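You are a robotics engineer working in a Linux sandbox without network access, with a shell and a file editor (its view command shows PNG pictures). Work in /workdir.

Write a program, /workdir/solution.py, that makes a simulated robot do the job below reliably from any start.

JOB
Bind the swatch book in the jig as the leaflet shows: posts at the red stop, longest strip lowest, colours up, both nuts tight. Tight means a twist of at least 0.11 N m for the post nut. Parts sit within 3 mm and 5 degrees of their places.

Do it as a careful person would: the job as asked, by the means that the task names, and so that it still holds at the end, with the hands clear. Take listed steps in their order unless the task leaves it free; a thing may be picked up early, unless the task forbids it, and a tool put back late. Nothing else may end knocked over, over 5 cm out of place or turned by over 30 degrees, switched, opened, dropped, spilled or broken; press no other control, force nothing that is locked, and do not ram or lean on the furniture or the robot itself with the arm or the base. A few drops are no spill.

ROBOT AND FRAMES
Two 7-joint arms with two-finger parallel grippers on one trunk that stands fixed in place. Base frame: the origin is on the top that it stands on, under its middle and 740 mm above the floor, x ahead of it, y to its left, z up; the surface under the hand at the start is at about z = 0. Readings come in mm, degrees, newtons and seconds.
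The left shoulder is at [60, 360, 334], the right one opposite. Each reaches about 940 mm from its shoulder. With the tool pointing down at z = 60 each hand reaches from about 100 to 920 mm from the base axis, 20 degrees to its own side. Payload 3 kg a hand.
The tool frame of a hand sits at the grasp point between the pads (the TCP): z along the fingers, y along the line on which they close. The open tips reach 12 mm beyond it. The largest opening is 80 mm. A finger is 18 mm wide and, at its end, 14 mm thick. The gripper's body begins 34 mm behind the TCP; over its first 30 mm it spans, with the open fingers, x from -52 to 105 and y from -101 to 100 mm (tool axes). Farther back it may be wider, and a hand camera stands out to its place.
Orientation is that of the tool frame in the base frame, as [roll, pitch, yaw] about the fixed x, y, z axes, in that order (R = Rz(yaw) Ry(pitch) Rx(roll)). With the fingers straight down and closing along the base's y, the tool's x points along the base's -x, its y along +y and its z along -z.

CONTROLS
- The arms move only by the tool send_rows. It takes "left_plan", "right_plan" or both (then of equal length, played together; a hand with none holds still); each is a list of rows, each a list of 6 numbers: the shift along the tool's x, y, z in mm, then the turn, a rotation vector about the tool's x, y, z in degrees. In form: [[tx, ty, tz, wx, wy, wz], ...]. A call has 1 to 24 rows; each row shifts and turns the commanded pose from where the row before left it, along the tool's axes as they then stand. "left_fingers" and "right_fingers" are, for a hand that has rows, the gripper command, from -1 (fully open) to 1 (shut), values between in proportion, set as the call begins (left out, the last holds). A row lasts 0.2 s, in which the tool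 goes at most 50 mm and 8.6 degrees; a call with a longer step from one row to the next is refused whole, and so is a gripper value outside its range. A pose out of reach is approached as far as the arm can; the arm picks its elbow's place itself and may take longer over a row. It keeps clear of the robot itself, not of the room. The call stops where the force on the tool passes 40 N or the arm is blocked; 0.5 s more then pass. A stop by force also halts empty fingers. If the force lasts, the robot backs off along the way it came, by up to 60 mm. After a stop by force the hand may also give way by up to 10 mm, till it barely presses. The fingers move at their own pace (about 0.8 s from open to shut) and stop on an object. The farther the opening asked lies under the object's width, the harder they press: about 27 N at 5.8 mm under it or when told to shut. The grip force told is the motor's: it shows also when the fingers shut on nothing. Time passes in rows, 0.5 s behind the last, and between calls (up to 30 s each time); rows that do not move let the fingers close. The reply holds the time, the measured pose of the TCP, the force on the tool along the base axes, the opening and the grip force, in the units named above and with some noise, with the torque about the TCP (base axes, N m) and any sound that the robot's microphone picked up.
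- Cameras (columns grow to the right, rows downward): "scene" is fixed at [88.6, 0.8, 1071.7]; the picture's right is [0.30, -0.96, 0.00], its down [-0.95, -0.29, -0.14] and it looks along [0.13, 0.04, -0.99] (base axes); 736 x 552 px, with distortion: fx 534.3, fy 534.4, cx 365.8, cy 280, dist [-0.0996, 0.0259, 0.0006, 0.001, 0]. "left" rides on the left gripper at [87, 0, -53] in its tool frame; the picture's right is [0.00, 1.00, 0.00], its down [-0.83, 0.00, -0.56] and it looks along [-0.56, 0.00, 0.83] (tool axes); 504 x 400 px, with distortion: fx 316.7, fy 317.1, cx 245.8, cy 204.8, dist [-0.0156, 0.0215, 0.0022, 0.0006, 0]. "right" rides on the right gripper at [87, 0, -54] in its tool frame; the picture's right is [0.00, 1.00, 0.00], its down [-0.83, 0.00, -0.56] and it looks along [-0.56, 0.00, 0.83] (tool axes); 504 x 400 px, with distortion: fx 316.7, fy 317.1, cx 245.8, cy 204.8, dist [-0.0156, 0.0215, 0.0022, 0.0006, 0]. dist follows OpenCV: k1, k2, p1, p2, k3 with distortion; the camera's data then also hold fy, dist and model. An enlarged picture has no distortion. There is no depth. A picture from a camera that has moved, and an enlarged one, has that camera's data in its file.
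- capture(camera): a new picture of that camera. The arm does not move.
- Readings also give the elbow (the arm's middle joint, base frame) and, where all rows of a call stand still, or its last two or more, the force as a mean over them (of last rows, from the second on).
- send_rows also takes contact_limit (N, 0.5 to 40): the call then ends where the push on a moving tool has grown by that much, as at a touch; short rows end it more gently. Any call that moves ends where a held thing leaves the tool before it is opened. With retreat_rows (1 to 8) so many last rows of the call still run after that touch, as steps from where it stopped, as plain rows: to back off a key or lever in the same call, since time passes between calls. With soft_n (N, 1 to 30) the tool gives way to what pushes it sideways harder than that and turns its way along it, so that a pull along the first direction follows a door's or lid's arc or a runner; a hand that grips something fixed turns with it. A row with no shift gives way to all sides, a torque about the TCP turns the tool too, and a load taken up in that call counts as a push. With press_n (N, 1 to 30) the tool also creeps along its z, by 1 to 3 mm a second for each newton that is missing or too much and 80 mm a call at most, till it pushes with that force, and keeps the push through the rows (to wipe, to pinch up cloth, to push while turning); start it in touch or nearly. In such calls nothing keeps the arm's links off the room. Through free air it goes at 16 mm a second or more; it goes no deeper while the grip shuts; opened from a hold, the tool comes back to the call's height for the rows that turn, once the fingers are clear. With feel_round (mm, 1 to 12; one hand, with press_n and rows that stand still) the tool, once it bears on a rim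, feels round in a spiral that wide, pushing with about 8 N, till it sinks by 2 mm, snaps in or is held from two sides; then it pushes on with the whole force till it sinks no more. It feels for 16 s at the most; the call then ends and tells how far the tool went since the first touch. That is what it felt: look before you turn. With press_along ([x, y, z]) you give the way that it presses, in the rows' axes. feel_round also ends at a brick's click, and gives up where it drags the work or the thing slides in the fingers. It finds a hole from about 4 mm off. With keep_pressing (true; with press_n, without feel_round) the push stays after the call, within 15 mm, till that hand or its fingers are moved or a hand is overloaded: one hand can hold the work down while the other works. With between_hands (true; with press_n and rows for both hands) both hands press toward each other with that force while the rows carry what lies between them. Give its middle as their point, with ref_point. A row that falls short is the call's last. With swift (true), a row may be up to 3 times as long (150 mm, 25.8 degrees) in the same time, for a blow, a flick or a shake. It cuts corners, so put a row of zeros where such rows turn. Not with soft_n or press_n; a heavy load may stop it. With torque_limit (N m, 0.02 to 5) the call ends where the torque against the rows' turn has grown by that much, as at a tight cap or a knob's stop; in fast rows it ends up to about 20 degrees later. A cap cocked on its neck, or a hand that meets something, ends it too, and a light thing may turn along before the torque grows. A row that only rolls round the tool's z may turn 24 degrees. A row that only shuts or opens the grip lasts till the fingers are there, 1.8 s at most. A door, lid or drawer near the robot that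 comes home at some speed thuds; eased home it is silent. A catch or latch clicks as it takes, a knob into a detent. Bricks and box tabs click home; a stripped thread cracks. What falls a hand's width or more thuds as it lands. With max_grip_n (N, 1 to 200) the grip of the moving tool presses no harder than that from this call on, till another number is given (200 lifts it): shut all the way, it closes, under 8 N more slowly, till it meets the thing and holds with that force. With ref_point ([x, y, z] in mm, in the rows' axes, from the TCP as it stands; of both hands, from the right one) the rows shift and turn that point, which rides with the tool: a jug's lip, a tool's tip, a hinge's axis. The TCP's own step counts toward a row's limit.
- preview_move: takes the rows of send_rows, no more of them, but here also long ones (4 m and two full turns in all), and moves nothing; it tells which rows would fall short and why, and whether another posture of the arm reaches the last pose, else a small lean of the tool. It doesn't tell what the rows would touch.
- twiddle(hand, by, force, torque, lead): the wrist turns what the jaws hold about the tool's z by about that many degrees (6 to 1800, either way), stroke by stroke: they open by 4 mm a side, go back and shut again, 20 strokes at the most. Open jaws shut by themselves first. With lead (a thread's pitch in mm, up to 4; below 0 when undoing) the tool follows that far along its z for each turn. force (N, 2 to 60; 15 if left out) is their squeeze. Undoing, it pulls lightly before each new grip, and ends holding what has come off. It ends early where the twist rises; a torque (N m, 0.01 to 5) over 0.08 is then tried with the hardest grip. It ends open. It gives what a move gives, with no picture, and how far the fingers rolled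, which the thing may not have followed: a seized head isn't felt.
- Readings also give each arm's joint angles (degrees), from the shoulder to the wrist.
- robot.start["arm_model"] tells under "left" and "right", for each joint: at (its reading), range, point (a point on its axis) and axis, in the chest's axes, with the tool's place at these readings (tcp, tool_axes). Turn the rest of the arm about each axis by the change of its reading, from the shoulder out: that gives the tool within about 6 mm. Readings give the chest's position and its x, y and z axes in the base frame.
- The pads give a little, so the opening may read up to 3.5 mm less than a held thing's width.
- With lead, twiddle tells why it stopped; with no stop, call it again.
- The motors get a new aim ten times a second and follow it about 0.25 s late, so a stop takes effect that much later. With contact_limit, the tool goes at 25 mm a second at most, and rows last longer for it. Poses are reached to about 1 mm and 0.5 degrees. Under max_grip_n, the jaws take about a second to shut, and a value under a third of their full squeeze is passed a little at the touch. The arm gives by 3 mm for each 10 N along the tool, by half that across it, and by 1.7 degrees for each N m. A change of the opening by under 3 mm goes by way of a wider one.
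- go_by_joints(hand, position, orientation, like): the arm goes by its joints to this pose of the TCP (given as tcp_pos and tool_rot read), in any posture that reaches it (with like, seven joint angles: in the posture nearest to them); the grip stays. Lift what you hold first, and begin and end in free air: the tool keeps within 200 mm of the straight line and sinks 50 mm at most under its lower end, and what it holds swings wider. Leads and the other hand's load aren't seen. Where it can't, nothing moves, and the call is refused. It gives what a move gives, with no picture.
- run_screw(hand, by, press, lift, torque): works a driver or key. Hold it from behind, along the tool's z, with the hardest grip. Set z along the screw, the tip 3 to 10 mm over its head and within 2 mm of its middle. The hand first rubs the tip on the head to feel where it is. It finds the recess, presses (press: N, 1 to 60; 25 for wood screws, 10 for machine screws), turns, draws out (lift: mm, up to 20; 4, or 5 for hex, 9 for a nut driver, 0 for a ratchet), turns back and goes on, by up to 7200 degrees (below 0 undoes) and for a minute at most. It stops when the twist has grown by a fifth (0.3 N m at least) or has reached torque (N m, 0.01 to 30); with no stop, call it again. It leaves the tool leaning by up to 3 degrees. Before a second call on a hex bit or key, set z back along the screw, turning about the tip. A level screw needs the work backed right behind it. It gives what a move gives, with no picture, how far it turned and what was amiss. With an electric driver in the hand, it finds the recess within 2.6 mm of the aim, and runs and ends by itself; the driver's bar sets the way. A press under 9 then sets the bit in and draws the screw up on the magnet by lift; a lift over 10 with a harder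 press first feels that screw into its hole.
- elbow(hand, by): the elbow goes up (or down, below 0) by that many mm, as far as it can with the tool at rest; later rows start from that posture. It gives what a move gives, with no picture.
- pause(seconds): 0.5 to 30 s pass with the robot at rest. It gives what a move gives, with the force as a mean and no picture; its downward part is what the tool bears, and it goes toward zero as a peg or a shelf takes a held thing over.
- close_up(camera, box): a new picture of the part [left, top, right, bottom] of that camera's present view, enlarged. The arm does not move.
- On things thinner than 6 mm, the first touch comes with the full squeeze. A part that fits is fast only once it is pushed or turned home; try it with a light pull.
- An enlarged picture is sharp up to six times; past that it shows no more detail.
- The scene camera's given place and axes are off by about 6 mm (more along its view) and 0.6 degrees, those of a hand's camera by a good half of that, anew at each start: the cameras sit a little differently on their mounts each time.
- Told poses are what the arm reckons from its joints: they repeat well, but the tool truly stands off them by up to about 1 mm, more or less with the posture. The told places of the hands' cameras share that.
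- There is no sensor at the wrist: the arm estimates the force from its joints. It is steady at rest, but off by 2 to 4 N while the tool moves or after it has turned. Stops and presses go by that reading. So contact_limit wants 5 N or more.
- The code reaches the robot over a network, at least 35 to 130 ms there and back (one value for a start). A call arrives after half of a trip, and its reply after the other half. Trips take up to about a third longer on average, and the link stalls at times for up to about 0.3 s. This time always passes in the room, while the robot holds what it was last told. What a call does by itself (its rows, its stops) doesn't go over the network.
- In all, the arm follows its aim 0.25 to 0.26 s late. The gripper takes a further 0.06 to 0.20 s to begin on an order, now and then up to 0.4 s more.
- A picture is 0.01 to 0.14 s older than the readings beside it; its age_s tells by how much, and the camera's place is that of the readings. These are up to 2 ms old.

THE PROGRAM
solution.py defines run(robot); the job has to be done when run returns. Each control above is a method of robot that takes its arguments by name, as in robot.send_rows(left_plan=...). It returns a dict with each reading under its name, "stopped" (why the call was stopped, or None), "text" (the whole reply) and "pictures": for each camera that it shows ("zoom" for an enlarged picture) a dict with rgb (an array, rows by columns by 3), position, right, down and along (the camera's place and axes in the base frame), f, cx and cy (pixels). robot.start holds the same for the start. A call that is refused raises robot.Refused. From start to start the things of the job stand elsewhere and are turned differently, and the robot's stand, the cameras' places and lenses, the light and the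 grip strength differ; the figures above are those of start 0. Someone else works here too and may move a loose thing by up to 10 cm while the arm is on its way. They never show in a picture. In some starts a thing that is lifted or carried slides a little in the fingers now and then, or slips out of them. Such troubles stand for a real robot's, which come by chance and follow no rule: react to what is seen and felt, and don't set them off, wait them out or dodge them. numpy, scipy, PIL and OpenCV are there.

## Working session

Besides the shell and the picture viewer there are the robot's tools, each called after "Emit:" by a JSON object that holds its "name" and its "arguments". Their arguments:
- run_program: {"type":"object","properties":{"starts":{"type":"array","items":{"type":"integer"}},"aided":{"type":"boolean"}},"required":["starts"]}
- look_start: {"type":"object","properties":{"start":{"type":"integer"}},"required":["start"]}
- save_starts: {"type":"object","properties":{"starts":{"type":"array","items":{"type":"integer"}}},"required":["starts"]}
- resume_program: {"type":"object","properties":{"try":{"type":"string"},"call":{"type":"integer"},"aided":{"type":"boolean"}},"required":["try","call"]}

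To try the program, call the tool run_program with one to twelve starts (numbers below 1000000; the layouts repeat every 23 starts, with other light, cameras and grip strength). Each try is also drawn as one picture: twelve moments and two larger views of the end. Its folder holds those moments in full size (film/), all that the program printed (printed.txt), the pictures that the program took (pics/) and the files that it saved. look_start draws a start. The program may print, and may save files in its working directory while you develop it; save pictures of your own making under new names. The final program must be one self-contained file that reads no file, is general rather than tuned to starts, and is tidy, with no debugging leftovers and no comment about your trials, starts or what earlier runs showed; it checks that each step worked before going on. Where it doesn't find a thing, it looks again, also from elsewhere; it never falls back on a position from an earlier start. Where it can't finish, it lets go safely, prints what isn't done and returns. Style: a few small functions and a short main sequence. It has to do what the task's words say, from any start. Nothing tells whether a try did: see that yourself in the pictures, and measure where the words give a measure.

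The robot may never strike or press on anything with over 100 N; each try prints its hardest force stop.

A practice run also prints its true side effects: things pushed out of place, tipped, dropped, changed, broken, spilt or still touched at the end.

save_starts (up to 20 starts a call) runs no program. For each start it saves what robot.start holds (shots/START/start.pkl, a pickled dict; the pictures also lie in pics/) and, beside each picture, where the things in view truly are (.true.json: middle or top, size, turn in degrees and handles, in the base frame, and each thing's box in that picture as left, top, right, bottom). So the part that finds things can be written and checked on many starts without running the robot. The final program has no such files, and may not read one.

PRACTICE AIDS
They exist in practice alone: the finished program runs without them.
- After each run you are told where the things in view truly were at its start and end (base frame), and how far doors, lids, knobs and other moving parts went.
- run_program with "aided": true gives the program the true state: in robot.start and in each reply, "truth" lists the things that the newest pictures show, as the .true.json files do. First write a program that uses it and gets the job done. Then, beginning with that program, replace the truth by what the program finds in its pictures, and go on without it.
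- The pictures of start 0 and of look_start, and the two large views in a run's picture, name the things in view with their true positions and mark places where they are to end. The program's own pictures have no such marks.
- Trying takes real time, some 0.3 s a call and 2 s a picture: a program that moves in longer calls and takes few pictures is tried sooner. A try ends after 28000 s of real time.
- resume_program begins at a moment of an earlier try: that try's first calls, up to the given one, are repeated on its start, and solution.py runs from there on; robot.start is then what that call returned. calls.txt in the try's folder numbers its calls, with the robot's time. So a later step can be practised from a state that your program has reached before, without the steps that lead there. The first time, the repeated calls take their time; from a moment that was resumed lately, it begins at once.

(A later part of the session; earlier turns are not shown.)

View /tmp/a.png

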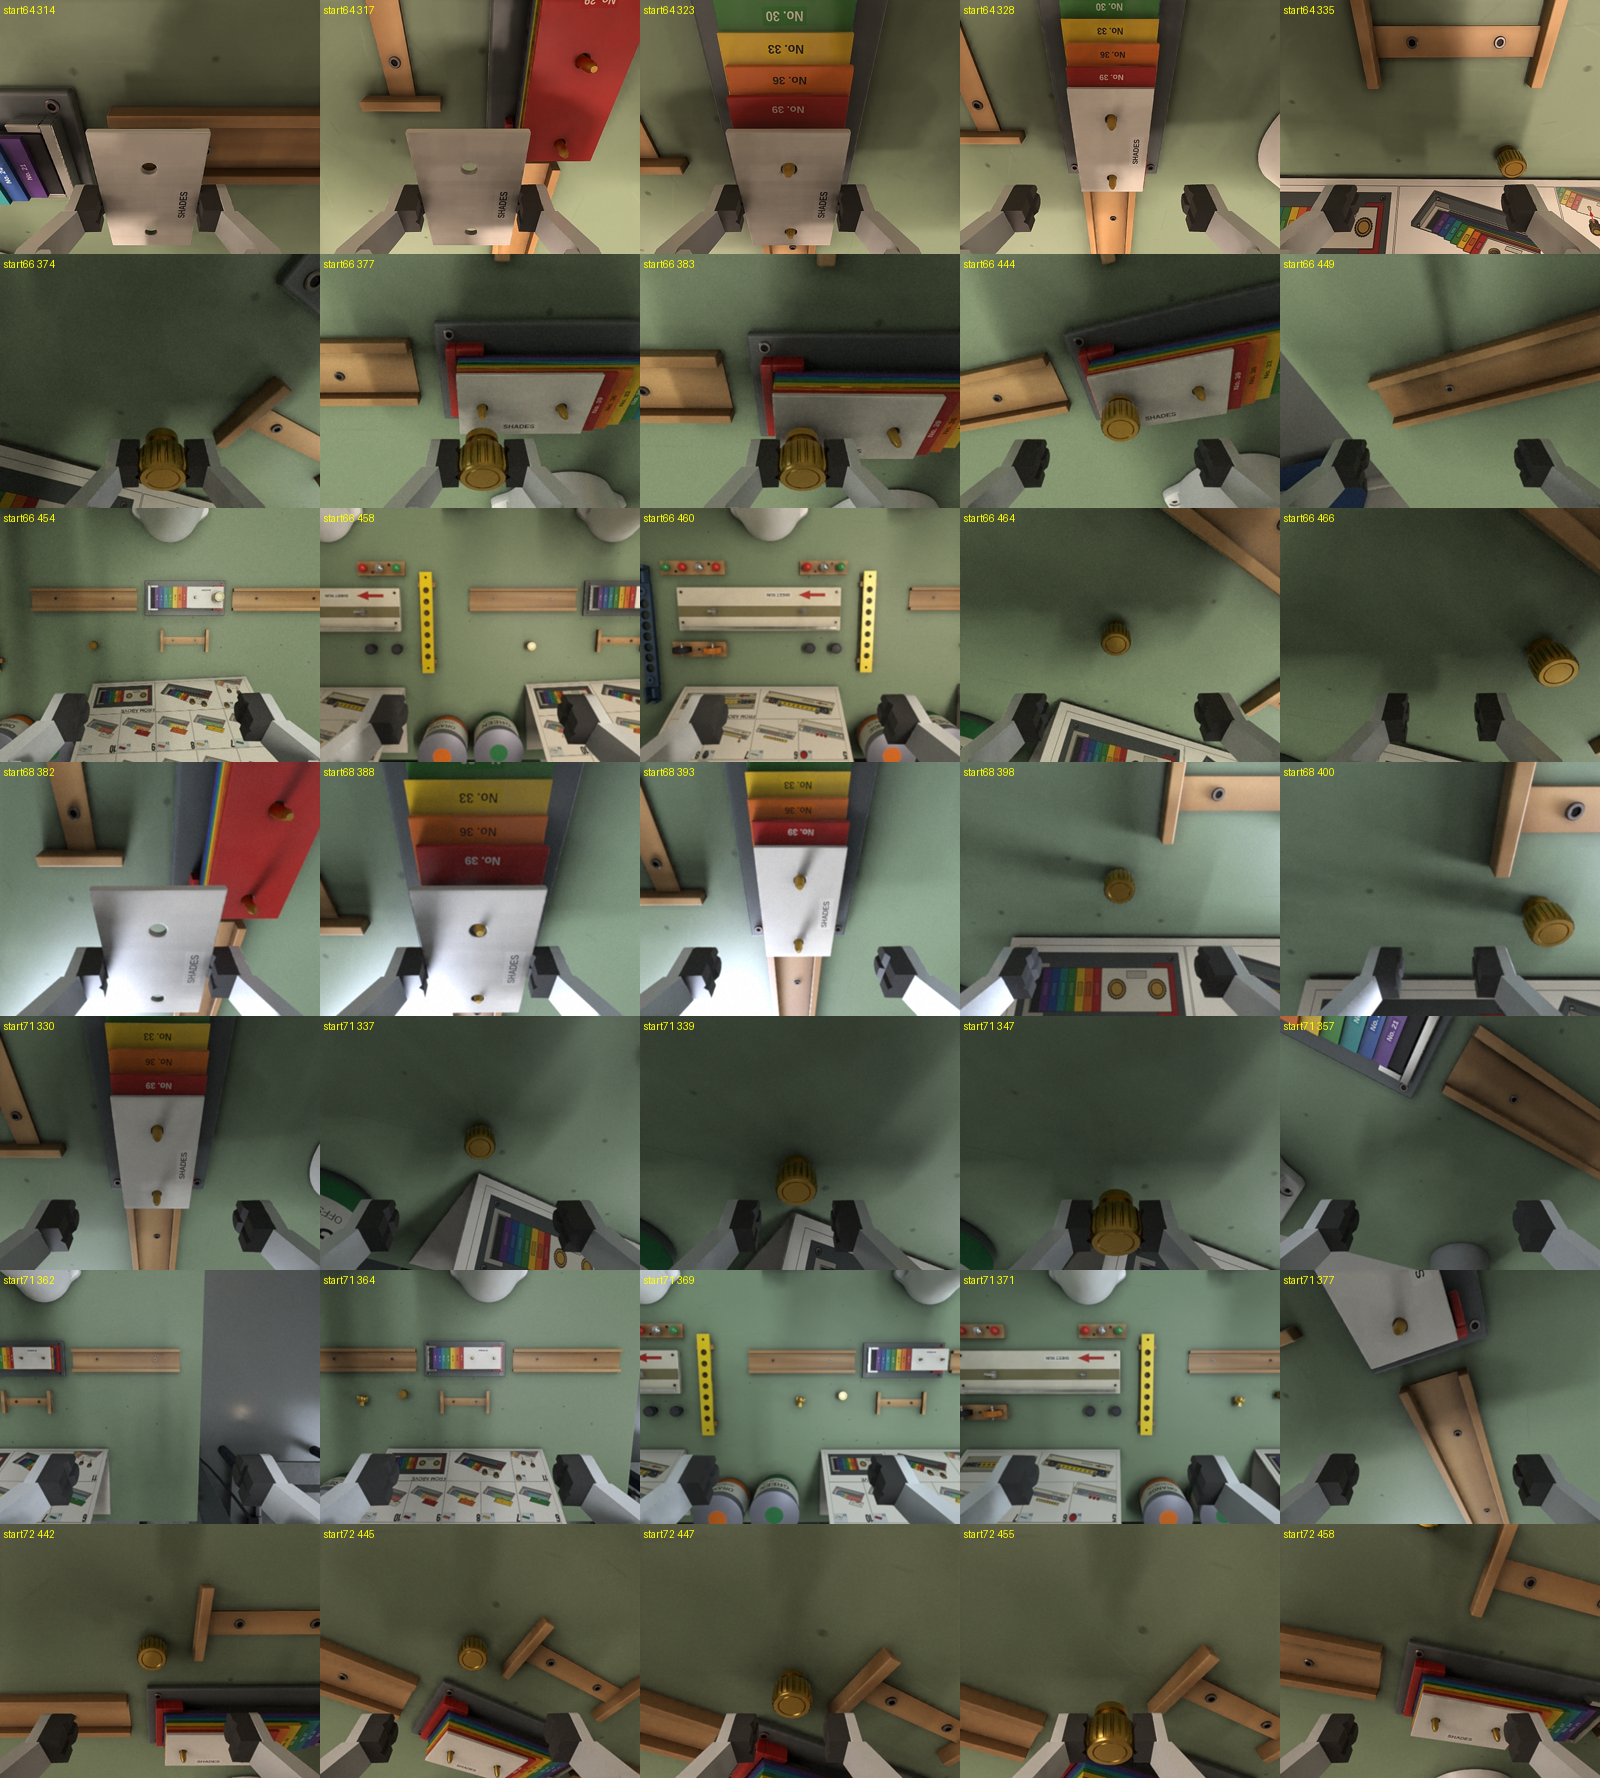

